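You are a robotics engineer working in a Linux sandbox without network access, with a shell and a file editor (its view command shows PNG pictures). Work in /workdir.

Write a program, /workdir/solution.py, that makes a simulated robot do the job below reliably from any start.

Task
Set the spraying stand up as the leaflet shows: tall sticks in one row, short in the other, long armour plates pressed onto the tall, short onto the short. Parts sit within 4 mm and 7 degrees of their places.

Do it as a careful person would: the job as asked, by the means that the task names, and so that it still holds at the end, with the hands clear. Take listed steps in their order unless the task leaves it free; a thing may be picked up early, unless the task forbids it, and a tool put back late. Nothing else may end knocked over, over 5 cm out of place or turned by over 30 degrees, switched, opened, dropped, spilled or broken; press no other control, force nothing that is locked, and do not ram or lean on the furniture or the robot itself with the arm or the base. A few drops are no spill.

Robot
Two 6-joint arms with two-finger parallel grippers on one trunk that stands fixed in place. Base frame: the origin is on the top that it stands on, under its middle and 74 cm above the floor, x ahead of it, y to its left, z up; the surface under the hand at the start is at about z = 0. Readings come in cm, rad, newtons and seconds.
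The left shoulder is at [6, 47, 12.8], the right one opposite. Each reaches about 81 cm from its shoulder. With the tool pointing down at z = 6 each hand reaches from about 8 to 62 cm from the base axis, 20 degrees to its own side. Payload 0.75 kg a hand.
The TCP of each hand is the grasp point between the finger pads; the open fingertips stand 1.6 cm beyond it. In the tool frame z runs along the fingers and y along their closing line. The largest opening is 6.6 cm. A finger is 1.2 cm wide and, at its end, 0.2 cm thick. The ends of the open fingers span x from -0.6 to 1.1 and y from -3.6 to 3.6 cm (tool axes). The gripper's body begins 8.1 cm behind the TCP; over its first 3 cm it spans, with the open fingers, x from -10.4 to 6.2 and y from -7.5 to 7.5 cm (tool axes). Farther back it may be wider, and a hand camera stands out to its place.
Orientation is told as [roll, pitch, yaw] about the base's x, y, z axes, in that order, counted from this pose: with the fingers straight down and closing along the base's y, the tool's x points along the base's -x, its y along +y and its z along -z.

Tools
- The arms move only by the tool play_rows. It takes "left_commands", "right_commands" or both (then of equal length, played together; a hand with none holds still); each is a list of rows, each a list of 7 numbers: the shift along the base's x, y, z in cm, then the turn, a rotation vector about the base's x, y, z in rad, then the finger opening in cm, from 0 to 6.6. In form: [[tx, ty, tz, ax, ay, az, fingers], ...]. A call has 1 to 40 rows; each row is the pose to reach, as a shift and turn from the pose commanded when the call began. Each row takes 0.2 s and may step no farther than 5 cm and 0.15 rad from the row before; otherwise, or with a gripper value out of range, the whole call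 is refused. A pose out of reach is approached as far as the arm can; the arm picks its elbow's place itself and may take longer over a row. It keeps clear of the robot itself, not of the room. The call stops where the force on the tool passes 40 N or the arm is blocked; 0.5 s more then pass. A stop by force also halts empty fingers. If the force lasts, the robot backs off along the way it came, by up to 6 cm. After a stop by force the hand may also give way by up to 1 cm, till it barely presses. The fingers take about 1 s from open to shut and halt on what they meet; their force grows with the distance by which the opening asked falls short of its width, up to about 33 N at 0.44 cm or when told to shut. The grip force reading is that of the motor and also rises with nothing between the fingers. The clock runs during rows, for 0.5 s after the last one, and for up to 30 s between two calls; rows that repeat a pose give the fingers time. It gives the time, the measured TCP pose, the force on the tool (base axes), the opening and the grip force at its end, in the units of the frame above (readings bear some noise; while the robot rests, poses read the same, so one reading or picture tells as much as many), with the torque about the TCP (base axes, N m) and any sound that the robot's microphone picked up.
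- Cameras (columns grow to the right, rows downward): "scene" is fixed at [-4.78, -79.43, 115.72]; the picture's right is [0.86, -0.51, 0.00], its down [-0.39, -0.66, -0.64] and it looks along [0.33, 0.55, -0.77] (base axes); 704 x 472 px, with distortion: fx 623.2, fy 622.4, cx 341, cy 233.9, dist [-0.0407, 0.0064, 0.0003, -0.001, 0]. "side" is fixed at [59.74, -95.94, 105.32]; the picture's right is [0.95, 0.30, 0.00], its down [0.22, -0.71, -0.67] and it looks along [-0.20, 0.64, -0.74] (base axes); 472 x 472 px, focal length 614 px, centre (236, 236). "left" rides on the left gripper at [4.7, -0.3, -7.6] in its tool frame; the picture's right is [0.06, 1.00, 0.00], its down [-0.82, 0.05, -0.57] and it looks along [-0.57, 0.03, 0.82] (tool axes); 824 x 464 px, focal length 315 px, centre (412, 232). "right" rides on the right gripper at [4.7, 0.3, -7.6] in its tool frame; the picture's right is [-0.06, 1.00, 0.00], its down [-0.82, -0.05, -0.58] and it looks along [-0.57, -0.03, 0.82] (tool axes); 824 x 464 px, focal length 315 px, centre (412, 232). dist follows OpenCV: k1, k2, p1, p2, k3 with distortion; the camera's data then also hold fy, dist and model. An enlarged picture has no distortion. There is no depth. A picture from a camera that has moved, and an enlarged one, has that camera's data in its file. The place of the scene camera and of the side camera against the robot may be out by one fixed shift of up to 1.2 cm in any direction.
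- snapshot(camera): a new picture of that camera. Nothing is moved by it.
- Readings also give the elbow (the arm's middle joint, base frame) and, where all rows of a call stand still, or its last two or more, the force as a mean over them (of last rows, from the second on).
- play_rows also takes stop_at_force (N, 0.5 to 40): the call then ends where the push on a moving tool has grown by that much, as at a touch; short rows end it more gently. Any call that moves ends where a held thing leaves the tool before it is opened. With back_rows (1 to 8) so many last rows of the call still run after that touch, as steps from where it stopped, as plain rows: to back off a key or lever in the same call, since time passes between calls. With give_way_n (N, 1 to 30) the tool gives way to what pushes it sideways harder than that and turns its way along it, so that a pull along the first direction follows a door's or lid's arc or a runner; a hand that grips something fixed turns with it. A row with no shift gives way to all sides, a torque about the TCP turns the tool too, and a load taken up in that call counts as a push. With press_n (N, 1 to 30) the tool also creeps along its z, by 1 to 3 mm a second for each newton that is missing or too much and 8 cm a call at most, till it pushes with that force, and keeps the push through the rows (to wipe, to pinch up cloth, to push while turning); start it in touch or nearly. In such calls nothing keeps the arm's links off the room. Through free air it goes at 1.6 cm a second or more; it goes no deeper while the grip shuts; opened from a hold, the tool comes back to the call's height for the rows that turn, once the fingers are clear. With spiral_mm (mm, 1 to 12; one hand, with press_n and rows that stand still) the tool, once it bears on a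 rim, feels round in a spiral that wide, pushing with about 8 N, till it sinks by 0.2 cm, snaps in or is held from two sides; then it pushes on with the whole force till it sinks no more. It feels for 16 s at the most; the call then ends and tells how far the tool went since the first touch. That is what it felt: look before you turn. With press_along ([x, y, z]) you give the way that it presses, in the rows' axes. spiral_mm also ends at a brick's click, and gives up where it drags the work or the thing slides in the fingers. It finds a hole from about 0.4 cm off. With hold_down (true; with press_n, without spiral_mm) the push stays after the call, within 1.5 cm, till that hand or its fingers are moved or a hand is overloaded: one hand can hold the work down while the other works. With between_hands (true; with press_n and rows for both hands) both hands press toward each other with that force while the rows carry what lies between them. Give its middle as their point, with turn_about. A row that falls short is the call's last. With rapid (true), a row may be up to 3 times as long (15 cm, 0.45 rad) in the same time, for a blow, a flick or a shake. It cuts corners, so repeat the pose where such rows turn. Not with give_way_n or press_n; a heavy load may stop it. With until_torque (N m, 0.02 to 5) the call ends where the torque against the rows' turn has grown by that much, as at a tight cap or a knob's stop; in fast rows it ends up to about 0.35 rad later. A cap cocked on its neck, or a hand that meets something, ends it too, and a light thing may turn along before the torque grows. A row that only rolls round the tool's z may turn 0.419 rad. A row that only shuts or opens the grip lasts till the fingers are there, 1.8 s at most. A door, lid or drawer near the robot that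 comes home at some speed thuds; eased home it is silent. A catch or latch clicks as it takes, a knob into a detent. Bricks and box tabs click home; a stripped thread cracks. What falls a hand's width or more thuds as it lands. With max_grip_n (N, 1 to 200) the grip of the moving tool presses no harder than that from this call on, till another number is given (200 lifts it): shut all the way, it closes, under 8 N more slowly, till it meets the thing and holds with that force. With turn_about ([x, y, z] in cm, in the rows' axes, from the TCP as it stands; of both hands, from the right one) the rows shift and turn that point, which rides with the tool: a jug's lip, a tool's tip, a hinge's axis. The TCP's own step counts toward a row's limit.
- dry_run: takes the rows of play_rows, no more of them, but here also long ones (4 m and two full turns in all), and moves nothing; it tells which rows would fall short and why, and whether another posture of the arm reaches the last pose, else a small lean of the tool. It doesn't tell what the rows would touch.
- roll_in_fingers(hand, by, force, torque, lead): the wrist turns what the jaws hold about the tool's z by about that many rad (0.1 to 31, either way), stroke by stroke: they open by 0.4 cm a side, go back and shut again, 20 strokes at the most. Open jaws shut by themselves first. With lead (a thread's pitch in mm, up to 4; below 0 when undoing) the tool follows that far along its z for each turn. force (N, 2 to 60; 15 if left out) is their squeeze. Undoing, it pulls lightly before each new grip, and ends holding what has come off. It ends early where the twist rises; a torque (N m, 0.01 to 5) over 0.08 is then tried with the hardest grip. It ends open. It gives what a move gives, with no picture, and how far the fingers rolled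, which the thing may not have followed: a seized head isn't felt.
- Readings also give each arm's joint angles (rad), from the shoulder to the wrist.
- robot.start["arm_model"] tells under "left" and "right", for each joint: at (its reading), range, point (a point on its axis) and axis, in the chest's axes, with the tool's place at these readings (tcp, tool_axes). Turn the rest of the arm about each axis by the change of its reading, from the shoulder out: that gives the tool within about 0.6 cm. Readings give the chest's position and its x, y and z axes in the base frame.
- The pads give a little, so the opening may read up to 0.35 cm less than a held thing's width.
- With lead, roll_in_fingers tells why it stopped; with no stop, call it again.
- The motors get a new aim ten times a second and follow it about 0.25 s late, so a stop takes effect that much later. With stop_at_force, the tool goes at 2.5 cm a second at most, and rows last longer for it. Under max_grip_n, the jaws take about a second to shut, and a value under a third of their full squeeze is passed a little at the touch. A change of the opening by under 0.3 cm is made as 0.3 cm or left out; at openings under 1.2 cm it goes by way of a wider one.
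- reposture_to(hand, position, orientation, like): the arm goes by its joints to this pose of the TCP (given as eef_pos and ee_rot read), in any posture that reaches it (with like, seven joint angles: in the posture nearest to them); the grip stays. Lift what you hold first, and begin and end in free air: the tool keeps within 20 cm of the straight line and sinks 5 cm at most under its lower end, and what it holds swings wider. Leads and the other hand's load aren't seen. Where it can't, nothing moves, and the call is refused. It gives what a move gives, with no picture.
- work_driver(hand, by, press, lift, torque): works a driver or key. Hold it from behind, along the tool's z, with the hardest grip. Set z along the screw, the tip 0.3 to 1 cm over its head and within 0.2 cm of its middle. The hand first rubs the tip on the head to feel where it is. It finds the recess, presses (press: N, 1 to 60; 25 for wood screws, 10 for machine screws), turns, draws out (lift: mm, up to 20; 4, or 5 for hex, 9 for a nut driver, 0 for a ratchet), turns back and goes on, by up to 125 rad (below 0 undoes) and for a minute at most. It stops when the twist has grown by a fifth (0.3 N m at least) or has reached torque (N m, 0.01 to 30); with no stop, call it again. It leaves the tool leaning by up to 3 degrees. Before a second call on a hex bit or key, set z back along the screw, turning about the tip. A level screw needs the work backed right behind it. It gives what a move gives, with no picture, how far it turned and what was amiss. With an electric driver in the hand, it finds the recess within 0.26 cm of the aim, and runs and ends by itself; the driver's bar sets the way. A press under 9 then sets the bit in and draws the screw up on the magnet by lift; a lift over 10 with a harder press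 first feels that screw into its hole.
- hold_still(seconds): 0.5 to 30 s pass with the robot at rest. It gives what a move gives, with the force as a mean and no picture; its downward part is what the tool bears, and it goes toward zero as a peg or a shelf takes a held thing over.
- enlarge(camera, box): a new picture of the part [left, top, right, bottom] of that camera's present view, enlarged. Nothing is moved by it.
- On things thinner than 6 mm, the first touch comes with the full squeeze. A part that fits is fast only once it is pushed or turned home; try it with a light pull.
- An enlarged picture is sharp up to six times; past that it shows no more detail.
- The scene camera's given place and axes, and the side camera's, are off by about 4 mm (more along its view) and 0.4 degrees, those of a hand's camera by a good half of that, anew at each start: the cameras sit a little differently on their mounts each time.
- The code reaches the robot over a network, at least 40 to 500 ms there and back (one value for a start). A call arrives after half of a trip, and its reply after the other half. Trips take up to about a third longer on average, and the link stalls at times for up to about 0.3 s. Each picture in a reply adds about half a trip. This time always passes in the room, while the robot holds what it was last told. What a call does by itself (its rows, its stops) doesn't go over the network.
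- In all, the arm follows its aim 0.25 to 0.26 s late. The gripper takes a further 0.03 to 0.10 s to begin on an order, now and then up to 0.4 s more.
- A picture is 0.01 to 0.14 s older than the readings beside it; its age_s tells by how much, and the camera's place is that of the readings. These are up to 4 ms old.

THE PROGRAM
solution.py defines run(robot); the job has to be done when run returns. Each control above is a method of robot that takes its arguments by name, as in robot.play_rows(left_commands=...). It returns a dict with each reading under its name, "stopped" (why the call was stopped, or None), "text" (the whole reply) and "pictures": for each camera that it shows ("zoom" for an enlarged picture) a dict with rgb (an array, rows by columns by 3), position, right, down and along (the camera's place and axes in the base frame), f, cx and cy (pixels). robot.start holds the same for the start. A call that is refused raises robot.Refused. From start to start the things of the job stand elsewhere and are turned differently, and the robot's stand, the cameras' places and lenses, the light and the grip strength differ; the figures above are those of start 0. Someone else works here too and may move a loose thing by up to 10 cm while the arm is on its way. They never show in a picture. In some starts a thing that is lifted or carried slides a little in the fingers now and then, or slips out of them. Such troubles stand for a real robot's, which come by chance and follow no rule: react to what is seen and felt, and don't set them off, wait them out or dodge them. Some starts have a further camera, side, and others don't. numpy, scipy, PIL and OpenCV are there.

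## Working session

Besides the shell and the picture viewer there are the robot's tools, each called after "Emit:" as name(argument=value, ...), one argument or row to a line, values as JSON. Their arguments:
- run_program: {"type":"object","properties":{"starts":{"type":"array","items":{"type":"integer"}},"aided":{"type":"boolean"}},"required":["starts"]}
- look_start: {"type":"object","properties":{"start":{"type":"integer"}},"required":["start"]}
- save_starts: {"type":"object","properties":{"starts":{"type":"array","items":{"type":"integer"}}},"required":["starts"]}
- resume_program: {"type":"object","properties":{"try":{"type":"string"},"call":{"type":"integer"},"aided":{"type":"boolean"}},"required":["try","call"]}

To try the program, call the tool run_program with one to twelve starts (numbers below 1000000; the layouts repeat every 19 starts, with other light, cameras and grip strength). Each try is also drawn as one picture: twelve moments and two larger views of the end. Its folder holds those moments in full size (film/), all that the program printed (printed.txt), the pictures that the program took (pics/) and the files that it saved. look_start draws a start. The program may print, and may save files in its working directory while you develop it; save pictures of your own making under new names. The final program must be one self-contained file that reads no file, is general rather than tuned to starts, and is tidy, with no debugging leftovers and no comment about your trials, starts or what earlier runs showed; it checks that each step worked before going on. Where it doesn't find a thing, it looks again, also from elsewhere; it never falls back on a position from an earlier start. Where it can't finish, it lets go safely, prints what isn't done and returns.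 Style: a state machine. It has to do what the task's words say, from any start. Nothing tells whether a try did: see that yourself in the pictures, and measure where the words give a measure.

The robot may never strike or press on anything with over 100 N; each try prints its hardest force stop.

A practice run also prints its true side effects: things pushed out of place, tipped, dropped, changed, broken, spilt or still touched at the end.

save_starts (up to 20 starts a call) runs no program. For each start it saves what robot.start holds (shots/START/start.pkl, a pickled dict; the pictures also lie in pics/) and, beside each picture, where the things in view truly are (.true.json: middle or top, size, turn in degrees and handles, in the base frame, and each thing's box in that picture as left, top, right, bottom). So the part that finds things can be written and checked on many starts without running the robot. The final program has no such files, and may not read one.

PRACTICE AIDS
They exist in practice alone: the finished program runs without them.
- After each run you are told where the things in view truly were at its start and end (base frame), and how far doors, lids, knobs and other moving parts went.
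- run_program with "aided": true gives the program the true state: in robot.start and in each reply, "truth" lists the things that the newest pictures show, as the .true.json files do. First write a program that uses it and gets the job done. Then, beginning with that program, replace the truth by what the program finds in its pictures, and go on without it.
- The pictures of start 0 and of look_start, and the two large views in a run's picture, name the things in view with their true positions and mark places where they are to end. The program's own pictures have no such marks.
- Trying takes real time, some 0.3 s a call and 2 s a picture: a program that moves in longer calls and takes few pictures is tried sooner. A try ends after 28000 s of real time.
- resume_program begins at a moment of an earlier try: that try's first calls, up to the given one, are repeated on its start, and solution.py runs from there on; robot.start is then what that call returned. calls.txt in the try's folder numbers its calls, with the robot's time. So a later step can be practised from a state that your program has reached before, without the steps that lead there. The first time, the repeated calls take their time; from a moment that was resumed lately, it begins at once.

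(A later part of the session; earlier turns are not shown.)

```bash
cd /workdir; cat src/50_things.py
```

```text
# ------------------------------------------------------------------- things

def enter_box(origin, rays, half):
    """How far along each ray a box is entered, inf for a miss; all in the box's axes."""
    rays = np.where(np.abs(rays) < 1e-9, 1e-9, rays)
    a, b = (-half - origin) / rays, (half - origin) / rays
    near, far = np.minimum(a, b).max(-1), np.maximum(a, b).min(-1)
    return np.where((near <= far) & (near > 0), near, np.inf)


class Solids:
    """Boxes, each a pose and half sizes, to keep clear of and to hide things."""
    FAR = 7.0

    def __init__(self, boxes):
        self.boxes = [(T, np.asarray(half, float)) for T, half in boxes]

    def distance(self, points):
        """From each point to the nearest box, up to FAR; negative inside."""
        flat = points.reshape(-1, 3)
        low, high = flat.min(0) - self.FAR, flat.max(0) + self.FAR
        nearest = np.full(len(flat), self.FAR)
        for T, half in self.boxes:
            extent = np.abs(T[:3, :3]) @ half
            if np.all(T[:3, 3] + extent > low) and np.all(T[:3, 3] - extent < high):
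                x, y, z = np.abs(T[:3, :3].T @ (flat - T[:3, 3]).T) - half[:, None]
                outside = np.sqrt(np.maximum(x, 0) ** 2 + np.maximum(y, 0) ** 2 + np.maximum(z, 0) ** 2)
                nearest = np.minimum(nearest, outside + np.minimum(np.maximum(np.maximum(x, y), z), 0))
        return nearest.reshape(points.shape[:-1])

    def hit(self, origin, rays):
        return np.min([enter_box((origin - T[:3, 3]) @ T[:3, :3], rays @ T[:3, :3], half)
                       for T, half in self.boxes], 0)

    def height(self, points):
        """The height of the topmost surface at these places."""
        return 50 - self.hit(points * [1, 1, 0] + 50 * EZ, -EZ)


def grasp(point, yaw, lean, depth):
    """The tool's pose when a point lies between the pads, so far behind the fingertips."""
    R = tool_rotation(yaw * DEG, lean * DEG)
    return pose(point - R @ (TIPS - depth * EZ), R)


class Grasps:
    """Ways to hold a part: tool poses in its axes, widths, costs, and which will do for mounting it."""

    def __init__(self, rows):
        self.tools, self.widths, self.costs, self.firm = map(np.array, zip(*rows))


class Stick:
    """A painting stick along its z: peg, coloured body, collar, pointed pin."""
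    RADIUS, PEG, COLLAR, PIN = 0.6, 1.6, 0.3, 1.0
    SYMMETRIES = np.array([flat_pose(0, 0, turn * DEG) for turn in range(0, 360, 15)])
    RESTS, SETTLING = [rot(EY * 90 * DEG)], [0]
    STRAY = 0.0

    def __init__(self, name, length, colour):
        self.name, self.colour = name, colour
        self.half = np.array([self.RADIUS, self.RADIUS, length / 2])
        self.low, self.high = self.PEG - length / 2, length / 2 - self.PIN - self.COLLAR
        self.seat = -self.low
        self.hull = np.vstack([circle(z * EZ, self.RADIUS, 8)[0] for z in (self.low, self.high)])
        self.balls = np.array([[0, 0, z, self.RADIUS] for z in np.linspace(0.5 - length / 2, length / 2 - 0.5, 9)])
        width, body = 2 * self.RADIUS, self.high - self.low
        high = [(grasp((self.high - drop) * EZ, 0, lean, 0.95), width,
                 0.1 * drop + ramp((body - drop) * np.sin(lean * DEG), 3.6, 5.0) + 0.3 * (lean < 10), True)
                for lean in (5, 15, 24, 32, 39, 46, 53) for drop in (1.3, 2.4)]
        by_tips = [(grasp((self.high - 2.4) * EZ, 0, lean, 0.15), width, 1.5, lean < 70)
                   for lean in (-45, -38, 52, 60, 67, 90)]
        anywhere = [(grasp(z * EZ, 0, lean, 0.15), width, 3.0, False)
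                    for z in np.linspace(self.low + 0.35, self.high - 0.3, 6) for lean in range(40, 141, 10)]
        askew = [(pose(z * EZ, rot(EX * twist * DEG)) @ grasp(np.zeros(3), 0, lean, 0.2), width + 0.15, 5.0, False)
                 for z in np.linspace(self.low + 1.2, self.high - 1.2, 3) for lean in (70, 90, 110)
                 for twist in (-16, 16)]
        self.grasps = Grasps(high + by_tips + anywhere + askew)

    @staticmethod
    def end_on(T, eye):
        """Whether too little of the body shows from there."""
        return abs(unit(eye - T[:3, 3]) @ T[:3, 2]) > np.cos(20 * DEG)

    def depth(self, T):
        """How far it reaches down from its middle."""
        return max(abs(T[2, 2]) * self.half[2], 0.7 * abs(T[2, 2]) * self.half[2] + self.RADIUS)

    @staticmethod
    def _along(axis):
        side = unit(np.cross(EZ, axis))
        return np.c_[np.cross(side, axis), side, axis]

    def levelled(self, R):
        return self._along(unit(R[:, 2] * [1, 1, 0]))

    @staticmethod
    def oddness(T):
        return 0.0

    def core(self, T):
        return apply(T, segment(self.low * EZ, self.high * EZ, 0.5)[0])

    def outline(self, eye):
        """Points on the coloured body's outline as seen from eye, their tangents and outward directions."""
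        heading = np.arctan2(eye[1], eye[0])
        grazing = np.arccos(self.RADIUS / max(np.hypot(eye[0], eye[1]), self.RADIUS))
        pieces = []
        for angle in (heading - grazing, heading + grazing):
            outward = rot(EZ * angle) @ EX
            points, tangents = segment(self.low * EZ, self.high * EZ, 0.3)
            pieces.append((points + self.RADIUS * outward, tangents, np.tile(outward, (len(points), 1))))
        for z, end in ((self.low, -1), (self.high, 1)):
            far_side = end < 0 and eye[2] < z
            outward = rot(np.outer(heading + np.pi * far_side + np.linspace(-1, 1, 7), EZ)) @ EX
            pieces.append((z * EZ + self.RADIUS * outward, np.cross(EZ, outward), np.tile(end * EZ, (7, 1))))
        return stacked(pieces)

    def presence(self, view, T):
        """How much of the body's length shows its colour, in the middle or beside a gleam."""
        across = np.outer((-0.42, 0, 0.42), unit(np.cross(T[:3, 2], T[:3, 3] - view.eye)))
        return view.colour_at(self.colour, self.core(T) + across[:, None]).max(0).mean()

    def shows_in(self, view, T):
        return self.presence(view, T) > 0.45

    def _mismatches(self, view, centres, axes):
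        """For each pose: low where the body alone has its colour, the collar is white and the peg is of brass."""
        body = np.linspace(self.low + 0.25, self.high - 0.25, 9)
        probes = np.array([(z, y, 1) for z in body for y in (-0.35, 0.35)]
                          + [(z, y, 0) for z in body for y in (-0.9, 0.9)]
                          + [(z, y, 0) for z in (self.low - 0.5, self.low - 1, self.high + 0.4, self.high + 0.8)
                             for y in (-0.48, 0.48)])
        across = unit(np.cross(axes, centres - view.eye))
        points = centres[:, None] + probes[:, :1] * axes[:, None] + probes[:, 1:2] * across[:, None]
        coloured = view.colour_at(self.colour, points)
        costs = np.where(probes[:, 2] > 0, 1 - 2 * coloured, coloured) * view.shows(points)
        collars = centres + (self.high + self.COLLAR / 2) * axes + self.RADIUS * np.cross(axes, across)
        pegs = centres[:, None] + (self.low - np.c_[[0.5, 0.9, 1.3]]) * axes[:, None]
        ends = 2 * view.colour_at("grey", collars) + view.colour_at("yellow", pegs).sum(1)
        return (costs.sum(1) - ends) / (2 * len(body))

    def mismatch(self, view, T):
        return self._mismatches(view, T[None, :3, 3], T[None, :3, 2])[0]

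    def _lying(self, places, grounds):
        """Middles and axes of sticks laid on the ground at these x, y and headings."""
        pitches = np.arange(-36, 37, 3)[:, None] * DEG
        spans = np.linspace(-1, 1, 15) * (self.half[2] - 0.1)
        z = spans / np.cos(pitches)
        radii = np.select([np.abs(z) > self.half[2], (z > self.low) & (z < self.high)], [-np.inf, self.RADIUS], 0.25)
        headings = rot(np.outer(places[:, 2], EZ)) @ EX
        floors = grounds.height(places[:, None] + spans[:, None] * headings[:, None])
        heights = (floors[:, None] + radii - spans * np.tan(pitches)).max(-1)
        pitch = pitches[(heights + 0.3 * np.abs(pitches.T)).argmin(1)]
        return np.c_[places[:, :2], heights.min(1)], np.cos(pitch) * headings + np.sin(pitch) * EZ

    def guesses(self, view, point, grounds):
        """The two poses, one for each way round, in which a stick that lies near this point fits the view best."""
        random = np.random.default_rng(0)
        places = point * [1, 1, 0] + random.uniform(-1, 1, (3000, 3)) * (self.half[2], self.half[2], np.pi)
        for spread in (0.6, 0.25, 0.1, 0):
            centres, axes = self._lying(places, grounds)
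            order = np.argsort(self._mismatches(view, centres, axes))
            places = np.repeat(places[order[:12]], 40, 0) + random.normal(0, spread, (480, 3)) * (1, 1, 0.25)
            places[::2, 2] += np.pi
        other = order[np.argmax(axes[order] @ axes[order[0]] < 0)]
        return [pose(centres[k], self._along(axes[k])) for k in (order[0], other)]


class Plate:
    """An armour plate: a channel along its x, open towards -z, with a round socket in its middle."""
    WALL, SOCKET = 0.2, 0.66
    ATTITUDES = [rot(axis * angle * DEG) for axis, angle in
                 ((EX, 0), (EX, 90), (EX, -90), (EX, 180), (EY, 90), (EY, -90))]
    SYMMETRIES = np.array([flat_pose(0, 0, turn * DEG) for turn in (0, 180)])
    RESTS, SETTLING = ATTITUDES[:2], [0, -15 * DEG, 15 * DEG]
    STRAY = 0.6
    colour = "grey"

    def __init__(self, name, length, stick):
        self.name, self.stick = name, stick
        self.half = x, y, z = np.array([length / 2, 0.9, 0.65])
        self.seat = stick.seat + stick.high + stick.COLLAR + z
        self.hull = CORNERS * self.half
        self.balls = np.array([[a, b, 0, z] for a in np.linspace(0.5 - x, x - 0.5, 5) for b in (-0.35, 0.35)])
        leans, depths = np.arange(-180, 180, 7.5), (0.45, 0.3, 0.15, -0.1)
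        across = [(grasp(np.zeros(3), 0, lean, depth), 2 * y, 2 * (0.45 - depth), abs(lean) < 50 and depth > 0)
                  for lean in leans for depth in depths]
        endwise = [(grasp(np.zeros(3), 90, lean, depth), length, 2 * (0.45 - depth) + 0.8, False)
                   for lean in leans for depth in depths]
        flatwise = [(pose(rotation=side) @ grasp(np.zeros(3), 0, lean, depth), 2 * z, 1.4 - 2 * depth, False)
                    for side in self.ATTITUDES[1:3] for lean in leans[np.abs(leans) < 61] for depth in depths[:3:2]]
        self.grasps = Grasps(across + endwise + flatwise)
        t, inner, roof = self.WALL / 2, y - self.WALL, z - self.WALL
        self.pieces = Solids([(pose((0, 0, z - t)), (x, y, t)), (pose((0, y - t, 0)), (x, t, z)),
                              (pose((0, t - y, 0)), (x, t, z))]
                             + [(flat_pose(0, 0, turn * DEG), (0.95 * self.SOCKET, 0.25, z)) for turn in (0, 45, -45)])
        profile = np.array([[0, -y, z], [0, y, z], [0, y, -z], [0, inner, -z], [0, inner, roof],
                            [0, -inner, roof], [0, -inner, -z], [0, -y, -z]])
        normals = np.cross(EX, unit(np.roll(profile, -1, 0) - profile))
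        lines = [(profile[k] - x * EX, profile[k] + x * EX, normals[k] + normals[k - 1], k < 2, k not in (3, 6))
                 for k in (0, 1, 2, 3, 6, 7)]
        lines += [(profile[k] + end, profile[(k + 1) % 8] + end, normals[k] + unit(end), False, k in (0, 1, 7))
                  for k in range(8) for end in (x * EX, -x * EX)]
        pieces = [(*circle(-z * EZ, self.SOCKET, 14)[:2], np.tile(-EZ, (14, 1)), *np.zeros((2, 14), bool))]
        for a, b, outward, *flags in lines:
            points, tangents = segment(a, b, 0.25)
            each = (len(points), 1)
            pieces.append((points, tangents, np.tile(unit(outward), each), *np.tile(flags, each).T))
        *self.edges, self.creases, self.outer = stacked(pieces)

    @staticmethod
    def end_on(T, eye):
        return False

    def depth(self, T):
        return np.abs(T[2, :3]) @ self.half

    @staticmethod
    def levelled(R):
        """The nearest attitude in which it lies flat on one of its faces."""
        up = R[:, np.abs(R[2]).argmax()]
        up = up * np.sign(up[2])
        return rot(np.cross(up, EZ) / np.sinc(angle_between(up, EZ) / np.pi)) @ R

    @staticmethod
    def oddness(T):
        """How seldom a plate lies so."""
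        return float(T[2, 2] < 0.99) + float(T[2, 2] < -0.5) + 2.0 * (abs(T[2, 0]) > 0.7)

    def core(self, T):
        """Points on the face that lies uppermost, where the light shows its colour."""
        axis = np.abs(T[2, :3]).argmax()
        points = np.mgrid[-0.8:0.8:5j, -0.6:0.6:3j, -0.6:0.6:3j].reshape(3, -1).T
        points[:, axis] = np.sign(T[2, axis])
        return apply(T, points * self.half)

    def _clear(self, eye):
        """For each edge point, how far beyond it the sight goes on, as a share of its distance."""
        points, _, outward = self.edges
        return self.pieces.hit(eye, points + 0.03 * outward - eye) - 1

    def outline(self, eye):
        """Points on the outline and the outer creases as seen from eye, their tangents and outward directions."""
        beyond = self._clear(eye)
        return [column[np.isinf(beyond) | (self.creases & (beyond > 0))] for column in self.edges]

    def presence(self, view, T):
        return view.colour_at(self.colour, self.core(T)).mean()

    def shows_in(self, view, T):
        """Whether the upper face is grey and has edges all round."""
        axis = np.abs(T[2, :3]).argmax()
        corners = np.insert([(-1, -1), (1, -1), (1, 1), (-1, 1)], axis, np.sign(T[2, axis]), axis=1)
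        corners = apply(T, corners * self.half)
        points, tangents = stacked(segment(a, b, 0.25) for a, b in zip(corners, np.roll(corners, 1, 0)))
        plain = view.contrast(points, tangents, round(0.05 * view.scale_at(T[:3, 3])) + 1)[view.shows(points)]
        return self.presence(view, T) > 0.6 and plain.sum() > 0.75 * len(plain)

    def _wrong_face(self, view, T):
        """Above zero where a smooth face shows in place of the socket, or the other way round."""
        facing = np.sign(apply(inv(T), view.eye)[2])
        along = np.linspace(-1, 1, 21)
        points = apply(T, [[(x, y, facing * self.half[2]) for x in along] for y in np.linspace(-0.55, 0.55, 7)])
        pixels = view.project(points)
        if not view.shows(points).all():
            return 0.0
        light = np.log(sample(view.rgb, pixels).mean(2) / 256 + 12)
        light = light - light.mean(1, keepdims=True) - np.outer(light @ along / (along @ along), along)
        across, (dx, dy) = pixels[-1, 10] - pixels[0, 10], unit(pixels[3, -1] - pixels[3, 0])
        return facing * (ramp(light.std(), 0.03, 0.1) - 0.5) * ramp(abs(across @ (dy, -dx)), 2.5, 6)

    def mismatch(self, view, T):
        """Low where the edges that should show do so, the plate covers no ground and nothing round it is grey."""
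        scale, eye = view.scale_at(T[:3, 3]), apply(inv(T), view.eye)
        step = max(1, int(scale / 10))
        grey, mat, wood, dark, free, bare = (view.masks[name][::step, ::step] / 255
                                             for name in ("grey", "mat", "wood", "dark", "free", "bare"))
        covered = np.isfinite(self.pieces.hit(eye, view.rays(view.pixel_grid(step)) @ T[:3, :3]))
        area = np.sum(np.where(covered, np.maximum(mat, wood) * (1 - dark), grey * bare) * free) * (step / scale) ** 2
        points, tangents = (column[self.outer & (self._clear(eye) > 0)] for column in self.edges[:2])
        points, tangents = apply(T, points), tangents @ T[:3, :3].T
        lengths = np.linalg.norm(view.project(points + 0.25 * tangents) - view.project(points), axis=1) / scale
        edges = np.nansum((0.6 - view.contrast(points, tangents, round(0.02 * scale))) * lengths * view.shows(points))
        return area / 8 + 0.05 * edges + 0.25 * self._wrong_face(view, T)


TALL_STICK, SHORT_STICK = Stick("tall stick", 9.9, "red"), Stick("short stick", 6.9, "yellow")
LONG_PLATE, SHORT_PLATE = Plate("long plate", 4.4, TALL_STICK), Plate("short plate", 3.0, SHORT_STICK)
# The leaflet's steps: each kind of part, and the holes of the stand that it goes to.
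STEPS = {TALL_STICK: range(0, 4), LONG_PLATE: range(0, 4), SHORT_STICK: range(4, 8), SHORT_PLATE: range(4, 8)}


@dataclass(eq=False)
class Part:
    kind: object
    T: np.ndarray
    sights: list = field(default_factory=list)
    failures: float = 0
    home: bool = False

    @property
    def centre(self):
        return self.T[:3, 3]

    @property
    def upright(self):
        return self.T[2, 2] > np.cos(45 * DEG)

    @property
    def best_scale(self):
        """Pixels for each cm in the closest sight of it."""
        return max((sight.scale_at(self.centre) for sight in self.sights), default=0.0)


@dataclass(eq=False)
class Place:
    """A pose in which a part rests or is to rest: on the ground, in a hole, or mounted for good."""
    T: np.ndarray
    in_hole: bool = False
    mount: tuple = None
    part: Part = None


@dataclass
class Fit:
    """A part's fitted pose; seen and found are shares of its outline in the first view."""
    kind: object
    T: np.ndarray
    seen: float
    found: float


def closest_twin(kind, T, other):
    """Of the poses in which the part looks as in T, the one that is turned least from the other."""
    twins = T @ kind.SYMMETRIES
    return twins[np.einsum("nij,ij->n", twins[:, :3, :3], other[:3, :3]).argmax()]


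def fit_pose(kind, start, views, frame, sigma, reaches=(0.5, 0.25, 0.12)):
    """Fits a part's outline to the views; it may leave start by about sigma, told in the axes of frame."""
    R, step, T = frame[:3, :3], np.zeros(6), start
    seen = found = 0.0
    for reach in reaches:
        marks = []
        for view in views:
            local, tangents, outward = kind.outline(apply(inv(T), view.eye))
            use = view.shows(apply(T, local))
            scale = view.scale_at(T[:3, 3])
            hits, normals, pixels = view.trace(apply(T, local[use]), tangents[use] @ T[:3, :3].T,
                                               outward[use] @ T[:3, :3].T, kind.colour,
                                               max(2, round(reach * scale)), kind.STRAY)
            marks.append((view, local[use][hits], normals, pixels, scale, use))
        for narrowing in (0.7, 0.4, 0.3):
            information, pull = np.diag(1 / np.square(sigma)), -step / np.square(sigma)
            for view, local, normals, pixels, scale, use in marks[::-1]:
                points = apply(T, local)
                misses = np.nan_to_num(np.sum((pixels - view.project(points)) * normals, 1), nan=99)
                G = np.nan_to_num(view.gradient(points, normals))
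                A = np.c_[G @ R, np.cross(points - frame[:3, 3] - R @ step[:3], G) @ R]
                weighted = A.T * robust_weights(misses, max(narrowing * reach * scale, 1.5)) / (1 + 0.03 * scale) ** 2
                information, pull = information + weighted @ A, pull + weighted @ misses
                seen, found = use.mean(), np.sum(np.abs(misses) < 1 + 0.035 * scale) / max(use.sum(), 1)
            step = step + np.linalg.solve(information, pull)
            T = nudged(frame, step) @ inv(frame) @ start
    return Fit(kind, T, seen, found)


def guesses_from_blob(view, blob, ground, tilt, kinds):
    """Poses of plates on the ground, tilted so, that would give a blob about this outline: each with its error."""
    directions = compass(16)
    extent = (blob @ directions.T).max(0) + 0.5
    middle = (blob.min(0) + blob.max(0)) / 2
    turns = tilt @ rot(np.outer(np.arange(0, 180, 6) * DEG, EZ))
    for kind in kinds:
        for attitude in kind.ATTITUDES:
            rotations = turns @ attitude
            heights = ground + np.abs(rotations[:, 2]) @ kind.half
            centres = np.array([view.on_level(middle, z) for z in heights])
            upper = kind.hull[kind.hull @ attitude[2] > 0]
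            for hull in (kind.hull, upper):
                gaps = extent - (view.project(hull @ rotations.swapaxes(1, 2) + centres[:, None]) @ directions.T).max(1)
                shifts = gaps @ directions / 8
                errors = np.nan_to_num(np.abs(gaps - shifts @ directions.T).mean(1), nan=1e3)
                k = errors.argmin()
                T = pose(view.on_level(middle + shifts[k], heights[k]), rotations[k])
                yield errors[k] / view.scale_at(centres[k]), kind, T


def find_rack(views, mat, kind):
    """The pose of the rack in which these sticks stand, or None."""
    scale = 4
    low, high = mat[:2, 3] - MAT_HALF - 3, mat[:2, 3] + MAT_HALF + 3
    levels = RACK_TOP + np.linspace(0.6, kind.high - kind.low - 0.6, 4)
    votes = np.min([sum(top_view(view, kind.colour, z, low, high, scale) for view in views)
                    / (0.7 + sum(top_view(view, "free", z, low, high, scale) for view in views)) for z in levels], 0)
    votes = cv2.GaussianBlur(votes, (0, 0), 1.5)
    peaks = np.argwhere((votes > 0.25) & (votes == cv2.dilate(votes, np.ones((21, 21))))) / scale + low
    best = (0.0, None)
    for a, b in itertools.combinations(peaks, 2):
        if abs(np.linalg.norm(b - a) - np.ptp(RACK_HOLES[:, 1])) < 1:
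            rack = flat_pose(*(a + b) / 2, np.arctan2(a[0] - b[0], b[1] - a[1]), RACK_TOP - RACK_HALF[2])
            score = sample(votes, (apply(rack, RACK_HOLES)[:, :2] - low)[:, ::-1] * scale).mean()
            best = max(best, (score, rack), key=lambda entry: entry[0])
    return best[1] if best[0] > 0.3 else None


def find_leaflet(views, mat):
    """The pose of the middle of the leaflet's foot, or None."""
    scale = 3
    low, high = mat[:2, 3] + [MAT_HALF[0] - 3, -55], mat[:2, 3] + [MAT_HALF[0] + 25, 55]
    paper, wood, blue, free = (sum(top_view(view, name, 0.3, low, high, scale) for view in views)
                               for name in ("grey", "wood", "mat", "free"))

    def shape(x, y):
        beyond = np.maximum(-x, np.abs(y) - LEAFLET_WIDTH / 2)
        return np.clip(-beyond * scale, -1, 1) * (np.abs(beyond) < 2) * (x < 6)

    contrast = (paper - 3 * wood - 3 * blue).clip(-free, free) / (free + 0.3)
    return match_shape(contrast, low, scale, (12, 28), np.arange(-15, 15.1, 0.5) * DEG, shape)
```

```bash
cd /workdir; cat src/60_world.py
```

```text
# -------------------------------------------------------------------- world

class World:
    """What is known of the table: its fixtures, the loose parts and the parts on the stand."""
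    TABLE_LOW, TABLE_HIGH = np.array([2.0, -58.0]), np.array([66.0, 58.0])
    ARM_BASE_HALF, MAST_HALF = (10.0, 10.0, 1.2), (5.0, 5.0, 3.0)
    ARM_BASE_GUARD, MAST_GUARD = (11.3, 11.1, 8.7), (6.3, 6.3, 6.9)

    def __init__(self, calibration, mat, arms):
        self.calibration, self.mat, self.arms = calibration, mat, arms
        self.racks = {}
        self.leaflet = None
        self.loose = []
        self.mounted = {}
        self.failed_grasps = []
        self.cells = np.mgrid[self.TABLE_LOW[0]:self.TABLE_HIGH[0]:2.5, self.TABLE_LOW[1]:self.TABLE_HIGH[1]:2.5,
                              0:1].reshape(3, -1).T
        self.unseen, self.doubts = np.zeros((2, len(self.cells)))

    def seat(self, kind, hole):
        """The pose in which a part belongs."""
        return self.calibration.stand @ flat_pose(*HOLES[hole, :2], 90 * DEG, STAND_TOP + kind.seat)

    def grounds(self):
        """The boxes on which parts can lie."""
        stand = self.calibration.stand
        table = pose((40, 0, -5)), (200, 200, 5)
        boxes = [table, (self.mat, (*MAT_HALF, MAT_TOP)), (stand, (*STAND_HALF, STAND_TOP))]
        for side in (-1, 1):
            boxes.append((stand @ pose((side * (STAND_HALF[0] + 0.6), 0, 1.3)), (0.6, 2.7, 0.6)))
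            boxes.append((stand @ pose((0, side * (STAND_HALF[1] + 0.6), 1.3)), (2.7, 0.6, 0.6)))
        return boxes + [(rack, RACK_HALF) for rack in self.racks.values()]

    def _leaflet_card(self, begin=-1.0):
        """The leaflet's face from so far above its foot; until it is found, one that may be anywhere behind the mat."""
        foot = self.mat @ pose((MAT_HALF[0] + 2, 0, 0)) if self.leaflet is None else self.leaflet
        width = LEAFLET_WIDTH + (20 if self.leaflet is None else 1)
        slope = pose((0, 0, 0.5), rot(-EY * LEAFLET_SLOPE))
        half = (LEAFLET_LENGTH - begin) / 2
        return foot @ slope @ pose((begin + half, 0, -1.5)), (half, width / 2, 1.5)

    def fixtures(self):
        boxes = [self._leaflet_card(), (pose((0, 0, 3)), self.MAST_HALF), (pose((0, 0, 60)), (2.5, 2.5, 60))]
        for x, y, _ in (arm.kin.shoulder for arm in self.arms):
            boxes += [(pose((x, y, 1.2)), self.ARM_BASE_HALF), (pose((x, y, 7)), (6, 6, 7))]
        return boxes

    def guards(self):
        """The boxes round the robot's body that its controller lets no hand enter, going by its own readings."""
        return [(pose(), self.MAST_GUARD)] + [(pose(arm.kin.shoulder * [1, 1, 0]), half) for arm in self.arms
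                                              for half in (self.ARM_BASE_GUARD, (5.8, 5.8, 17.0))]

    def part_boxes(self, without=None):
        return [(part.T, part.kind.half) for part in [*self.loose, *self.mounted.values()] if part is not without]

    def solids(self, without=None):
        return Solids(self.grounds() + self.fixtures() + self.part_boxes(without))

    def is_ready(self, kind, place):
        """Whether a part can go there now: the place is free and, on the stand, a plate finds its stick."""
        bare = isinstance(kind, Plate) and place.mount and (kind.stick, place.mount[1]) not in self.mounted
        return not bare and self.is_free(kind, place.T)

    def is_free(self, kind, T, only=None):
        """Whether a part could take this pose without touching a loose one, or only this one."""
        boxes = [(part.T, part.kind.half) for part in self.loose if only in (None, part)]
        return not boxes or (Solids(boxes).distance(apply(T, kind.balls[:, :3])) - kind.balls[:, 3]).min() > -0.35

    def open_places(self, kind):
        """The places on the stand that still wait for a part of this kind."""
        return [Place(self.seat(kind, hole), mount=(kind, hole)) for hole in STEPS[kind]
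                if (kind, hole) not in self.mounted]

    def free_spots(self, kind):
        """A few points on the mat, between the arms, with room round them for a part."""
        spots = apply(self.mat, [(x, y, MAT_TOP + 1) for x in (-11, -8, -5) for y in np.arange(-20, 21, 2.5)])
        room = Solids(self.grounds()[2:] + self.part_boxes()).distance(spots) - kind.half.max()
        merit = np.where(room > 1.2, np.minimum(room, 3.5) - 0.25 * np.abs(spots[:, 1]), -np.inf)
        for _ in range(3):
            if np.isfinite(merit.max()):
                spot = spots[merit.argmax()]
                merit[np.linalg.norm(spots - spot, axis=1) < 4.5] = -np.inf
                yield spot

    def holes_for(self, kind):
        """The open places of this kind on the stand and, for a stick, those in the racks."""
        holes = [hole for rack in self.racks.values() for hole in apply(rack, RACK_HOLES) if isinstance(kind, Stick)]
        places = [Place(pose(hole + kind.seat * EZ), in_hole=True) for hole in holes] + self.open_places(kind)
        return [place for place in places if self.is_ready(kind, place)]

    def resting_places(self, kind, upright=False):
        """Where a part can be put down for the time being: in empty holes and on the mat."""
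        places = [Place(place.T, in_hole=True) for place in self.holes_for(kind) if isinstance(kind, Stick)]
        places += [Place(pose((*spot[:2], MAT_TOP + np.abs(rest[2]) @ kind.half), rot(EZ * yaw * DEG) @ rest))
                   for spot in self.free_spots(kind) for rest in kind.RESTS
                   for yaw in range(0, 180 if rest[2, 2] > 0.9 else 360, 30)]
        places.sort(key=lambda place: place.T[2, 2] < 0.9)
        return [place for place in places if place.T[2, 2] > 0.9 or not upright]

    def skew(self, mount):
        """By how much a mounted part was last seen turned out of line."""
        return offset(self.seat(*mount), self.mounted[mount].T)[5]

    def missing(self, kind):
        """How many parts of this kind are neither mounted nor known to lie somewhere."""
        return len(self.open_places(kind)) - sum(part.kind is kind for part in self.loose)

    def suspect(self, point=None):
        """Marks the table as worth another search: most of all round this point, else round the mat."""
        self.cells[:, 2] = Solids(self.grounds()).height(self.cells) + 0.8
        if point is None:
            away = np.linalg.norm(np.maximum(np.abs(apply(inv(self.mat), self.cells))[:, :2] - MAT_HALF, 0), axis=1)
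        else:
            away = np.linalg.norm(self.cells[:, :2] - point[:2], axis=1)
        exposed = Solids(self.fixtures()).hit(self.cells + 40 * EZ, -EZ) > 40
        self.unseen = np.maximum(self.unseen, exposed / (1 + (away / 9) ** 2) ** 1.5)

    def forget(self, part):
        if part in self.loose:
            self.loose.remove(part)
            self.suspect(part.centre)

    def strike_off(self, mount):
        """Notes that a mounted part is gone from its place."""
        if mount in self.mounted:
            self.suspect(self.mounted.pop(mount).centre)

    def _cover(self, view):
        rays = self.cells - view.eye
        around = view.shows(self.cells + circle(np.zeros(3), 2.0, 6)[0][:, None]).mean(0)
        shown = around ** 2 * view.shows(self.cells) * (self.solids().hit(view.eye, rays) > 1)
        self.unseen *= 1 - 0.95 * shown * ramp(rays @ view.T[:3, 2], 55, 20) * steepness(view.eye, self.cells)

    def sight(self, view, centre, radius, without=None):
        """The view cropped to a place, with all that stands before it masked out; None if out of the picture."""
        crop = view.cropped(centre, radius)
        if crop is not None:
            grid, (height, width) = crop.pixel_grid(3), crop.rgb.shape[:2]
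            rays = unit(crop.rays(grid))
            depth = self.solids(without).hit(crop.eye, rays)
            nearer = depth < rays @ (centre - crop.eye)
            met = crop.eye + np.where(nearer, depth, 0)[..., None] * rays
            table_behind = np.any(np.abs(apply(inv(self.mat), crop.on_level(grid, 0.0))[..., :2]) > MAT_HALF, -1)
            hidden = (nearer & (met[..., 2] > centre[2] - 0.2) & (np.linalg.norm(met - centre, axis=-1) > 1.0)
                      & (table_behind | (met[..., 2] > MAT_TOP + 0.1)))
            bare = depth >= Solids(self.grounds()).hit(crop.eye, rays)
            hidden, bare = (mask.repeat(3, 0).repeat(3, 1)[:height, :width] for mask in (hidden, bare))
            crop.masks["free"][hidden] = 0
            crop.masks["bare"] = grown(bare.astype(np.uint8) * 255, -3)
        return crop

    def sight_of(self, view, part):
        """The same for a part; None unless most of it shows."""
        sight = self.sight(view, part.centre, max(np.linalg.norm(part.kind.half), 2.5) + 0.6, part)
        shown = sight is not None and sight.shows(part.kind.core(part.T)).mean() > 0.7
        return sight if shown else None

    def fit_resting(self, kind, T, sights):
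        """Fits a part that is mounted, stands in a hole, lies on the ground or leans on an edge."""
        centre, grounds = T[:3, 3], Solids(self.grounds())
        if isinstance(kind, Plate) and centre[2] > STAND_TOP + kind.seat - 1:
            return fit_pose(kind, T, sights, pose(centre), (0.3, 0.3, 0.2, 2 * DEG, 2 * DEG, 0.5))
        if isinstance(kind, Stick) and T[2, 2] > 0.9:
            foot = pose((*centre[:2], grounds.height(centre)))
            return fit_pose(kind, shifted(foot, kind.seat * EZ), sights, foot, (0.7, 0.7, 0.1, DEG, DEG, 1e-3))
        levels = grounds.height(apply(T, LATTICE * (kind.half + 0.4)))
        ground = levels[np.abs(levels - centre[2] + kind.depth(T)).argmin()]
        level = pose(centre, kind.levelled(T[:3, :3]))
        leaning = np.ptp(levels) > 0.1 and not is_near(T, level, 1, 6 * DEG)
        T, give = (T, 7 * DEG) if leaning else (level, 0.7 * DEG)
        for _ in range(1 + leaning):
            T = shifted(T, (ground + kind.depth(T) - T[2, 3]) * EZ)
            fit = fit_pose(kind, T, sights, pose(T[:3, 3]), (2, 2, 0.04 + 0.06 * leaning, give, give, 0.5))
            T = fit.T
        return fit

    def _is_borne(self, fit):
        """Whether a loose part could rest like that: not sunk in the ground, and with something under its middle."""
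        if fit.T[2, 3] > STAND_TOP + fit.kind.seat - 1 or (isinstance(fit.kind, Stick) and fit.T[2, 2] > 0.9):
            return True
        points = apply(fit.T, LATTICE * fit.kind.half)
        gaps = Solids(self.grounds()).distance(points)
        feet = points[gaps < 0.3, :2] - fit.T[:2, 3]
        return gaps.min() > -0.35 and len(feet) > 0 and (feet @ compass(8).T).max(0).min() > -0.3

    def _best_fit(self, guesses, sights):
        """The likeliest of these guesses, fitted."""
        fits = [self.fit_resting(kind, T, sights) for kind, T in guesses]
        weights = np.array([min(sight.scale_at(fits[0].T[:3, 3]), 20) for sight in sights]) ** 2
        costs = [np.average([fit.kind.mismatch(sight, fit.T) for sight in sights], weights=weights)
                 - 0.3 * fit.found + 0.3 * (not self._is_borne(fit)) + 0.03 * fit.kind.oddness(fit.T) for fit in fits]
        return fits[np.argmin(costs)]

    def _unexplained(self, view, colour, without=None):
        """The view with all masked out that known things account for; the leaflet's margin is plain grey."""
        known, rest = view.blank(), copy.copy(view)
        for T, half in [self._leaflet_card(-1.0 if colour == "grey" else 3.0)] + self.part_boxes(without):
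            view.silhouette(apply(T, np.mgrid[-1:1:9j, -1:1:9j, -1:1:2j].reshape(3, -1).T * half), known)
        for hole in apply(self.calibration.stand, HOLES):
            view.silhouette(circle(hole, RING_RADIUS + 0.1, 10)[0], known)
        rest.masks = dict(view.masks, free=view.masks["free"] & ~grown(known, 1))
        return rest

    def _blobs(self, view, colour):
        """Outlines of the patches of this colour, and the ground under each."""
        patches = (view.masks[colour] & view.masks["free"] > 127).astype(np.uint8)
        grounds = Solids([(shifted(T, 0.6 * EZ), half) for T, half in self.grounds()])
        for contour in cv2.findContours(grown(grown(patches, -1), 1), cv2.RETR_EXTERNAL, cv2.CHAIN_APPROX_NONE)[0]:
            blob = contour[:, 0].astype(float)
            ray = view.rays(blob.mean(0))
            if ray[2] > -0.3 * np.linalg.norm(ray):
                continue
            point = view.eye + grounds.hit(view.eye, ray) * ray
            scale = view.scale_at(point)
            if (scale > 6 and 0.7 < cv2.contourArea(contour) / scale ** 2 < 22
                    and np.all(point[:2] > self.TABLE_LOW) and np.all(point[:2] < self.TABLE_HIGH)):
                yield blob, point

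    def _guesses(self, view, blob, point, colour):
        """The likeliest kinds and poses for a blob: flat on each level near it, or leaning from one to another."""
        kinds = [kind for kind in STEPS if kind.colour == colour]
        if isinstance(kinds[0], Stick):
            return [(kinds[0], T) for T in kinds[0].guesses(view, point, Solids(self.grounds()))]
        ring, _, outward = circle(point, 2.2, 24)
        levels = Solids(self.grounds()).height(ring).round(1)
        supports = [(level, np.eye(3)) for level in np.unique(levels)]
        if len(supports) > 1:
            axis = unit(np.cross(levels @ outward, EZ))
            supports += [(levels.min(), rot(axis * lean * DEG)) for lean in (13, 27)]
        guesses = []
        for ground, tilt in supports:
            ranked = sorted(guesses_from_blob(view, blob, ground, tilt, kinds), key=lambda guess: guess[0])
            guesses += [guess for guess in ranked if guess[0] < ranked[0][0] + 0.1][:8]
        return [(kind, T) for error, kind, T in guesses if error < 0.35]

    @staticmethod
    def _credible(fit, sight):
        return fit.seen > 0.55 and fit.found > 0.55 and fit.kind.shows_in(sight, fit.T)

    def study(self, part, view):
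        """Judges anew what a loose part is and how it lies; tells whether it is there and known well enough."""
        sight = self.sight_of(view, part)
        if sight is None:
            return isinstance(part.kind, Stick) and part.best_scale > 10
        guesses = [(part.kind, part.T)]
        if isinstance(part.kind, Plate) or not part.upright:
            rest = self._unexplained(view, part.kind.colour, part)
            for blob, point in self._blobs(rest, part.kind.colour):
                if np.linalg.norm(point - part.centre) < 2:
                    guesses += self._guesses(rest, blob, point, part.kind.colour)
        sights = [sight] + part.sights
        fit = self._best_fit(guesses, sights)
        if not self._credible(fit, sight) and part.sights:
            sights = [sight]
            fit = self._best_fit(guesses, sights)
        if not self._credible(fit, sight):
            return False
        part.kind, part.T = fit.kind, closest_twin(fit.kind, fit.T, part.T)
        part.sights = sights[:1] + sorted(sights[1:], key=lambda old: -old.scale_at(part.centre))[:2]
        return True

    def _fit_seated(self, kind, seat, sight):
        """Fits a part that stands in a hole or sits on a pin, however it is turned there."""
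        turns = (0, -20, 20, -45, 45, 70, -70) if isinstance(kind, Plate) else (0,)
        return self._best_fit([(kind, seat @ flat_pose(0, 0, turn * DEG)) for turn in turns], [sight])

    def verify(self, mount, view):
        """Whether the view shows a mounted part well, and at its place; one that is plainly gone is struck off."""
        part, seat = self.mounted[mount], self.seat(*mount)
        part.T = seat @ flat_pose(0, 0, self.skew(mount))
        sight, plate = self.sight_of(view, part), isinstance(part.kind, Plate)
        if sight is None or sight.scale_at(part.centre) < 10 or (plate and steepness(view.eye, part.centre) < 0.75):
            return False
        fit = self._fit_seated(part.kind, seat, sight)
        if self._credible(fit, sight) and np.linalg.norm(fit.T[:3, 3] - seat[:3, 3]) < 0.7:
            part.T = closest_twin(part.kind, fit.T, seat)
            return True
        if part.kind.presence(sight, seat) < 0.3:
            self.strike_off(mount)
        return False

    def _presence(self, view, part):
        """How much of a part shows its colour where it should be, and the sight; nan where the view can't tell."""
        sight = self.sight_of(view, part)
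        if sight is None or sight.scale_at(part.centre) < 6 or part.kind.end_on(part.T, view.eye):
            return np.nan, None
        return part.kind.presence(sight, part.T), sight

    def _scan_seats(self, view):
        """Keeps track of the bare sticks on the stand, and finds parts that got into a hole or onto a pin unnoticed."""
        for kind, hole in list(self.mounted):
            bare = isinstance(kind, Stick) and sum(other == hole for _, other in self.mounted) == 1
            if bare and self._presence(view, self.mounted[kind, hole])[0] < 0.1:
                self.strike_off((kind, hole))
        for kind in STEPS:
            for place in self.holes_for(kind) if self.missing(kind) > 0 else []:
                presence, sight = self._presence(view, Part(kind, place.T))
                if presence > (0.6 if isinstance(kind, Stick) else 0.4):
                    self._add(self._fit_seated(kind, place.T, sight), sight, place.mount)

    def scan(self, view):
        """Drops the parts that are gone, refines the loose ones that show well and adds new ones."""
        self._cover(view)
        for part in list(self.loose):
            presence, sight = self._presence(view, part)
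            if presence < 0.15:
                self.forget(part)
            elif sight:
                closer = sight.scale_at(part.centre) > (0.8 if isinstance(part.kind, Plate) else 1.5) * part.best_scale
                if closer or len(part.sights) < 2:
                    self.study(part, view)
        self._scan_seats(view)
        for colour in [kind.colour for kind in (TALL_STICK, SHORT_STICK) if self.missing(kind) > 0] + [Plate.colour]:
            rest = self._unexplained(view, colour)
            for blob, point in self._blobs(rest, colour):
                guesses = self._guesses(rest, blob, point, colour)
                sight = self.sight(view, point, 3.0 if colour == "grey" else 6.0) if guesses else None
                if sight is not None:
                    self._add(self._best_fit(guesses, [sight]), sight)

    def add_rack(self, kind, rack, views):
        """Takes in a rack and the sticks that stand in it, and sets the rack right by them."""
        self.racks[kind] = rack
        parts = [Part(kind, pose(hole + kind.seat * EZ)) for hole in apply(rack, RACK_HOLES)]
        self.loose += parts
        shifts = []
        for part in parts:
            sights = [sight for sight in (self.sight_of(view, part) for view in views) if sight is not None]
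            part.sights = sorted(sights, key=lambda sight: -sight.scale_at(part.centre))[:3]
            if part.sights:
                fit = self.fit_resting(kind, part.T, part.sights)
                shifts.append(fit.T[:3, 3] - part.centre)
                part.T = fit.T
        if shifts:
            self.racks[kind] = shifted(rack, np.median(shifts, 0) * [1, 1, 0])

    def _add(self, fit, sight, mount=None):
        """Takes in a new part; if it does not show well enough, its place is marked for a closer look."""
        if Solids(self.part_boxes() + self.fixtures()).distance(fit.kind.core(fit.T)).min() < -0.1:
            return
        part = Part(fit.kind, fit.T, [sight])
        vague = isinstance(fit.kind, Plate) and (fit.seen < 0.75 or fit.found < 0.7 or not self._is_borne(fit))
        if vague or not self._credible(fit, sight):
            cell = np.linalg.norm(self.cells - part.centre, axis=1).argmin()
            self.doubts[cell] += 1
            self.unseen[cell] += (3 + 17 * ramp(fit.found, 0.4, 0.9)) / self.doubts[cell] ** 2
        elif mount:
            self.mounted[mount] = part
        else:
            self.loose.append(part)
```

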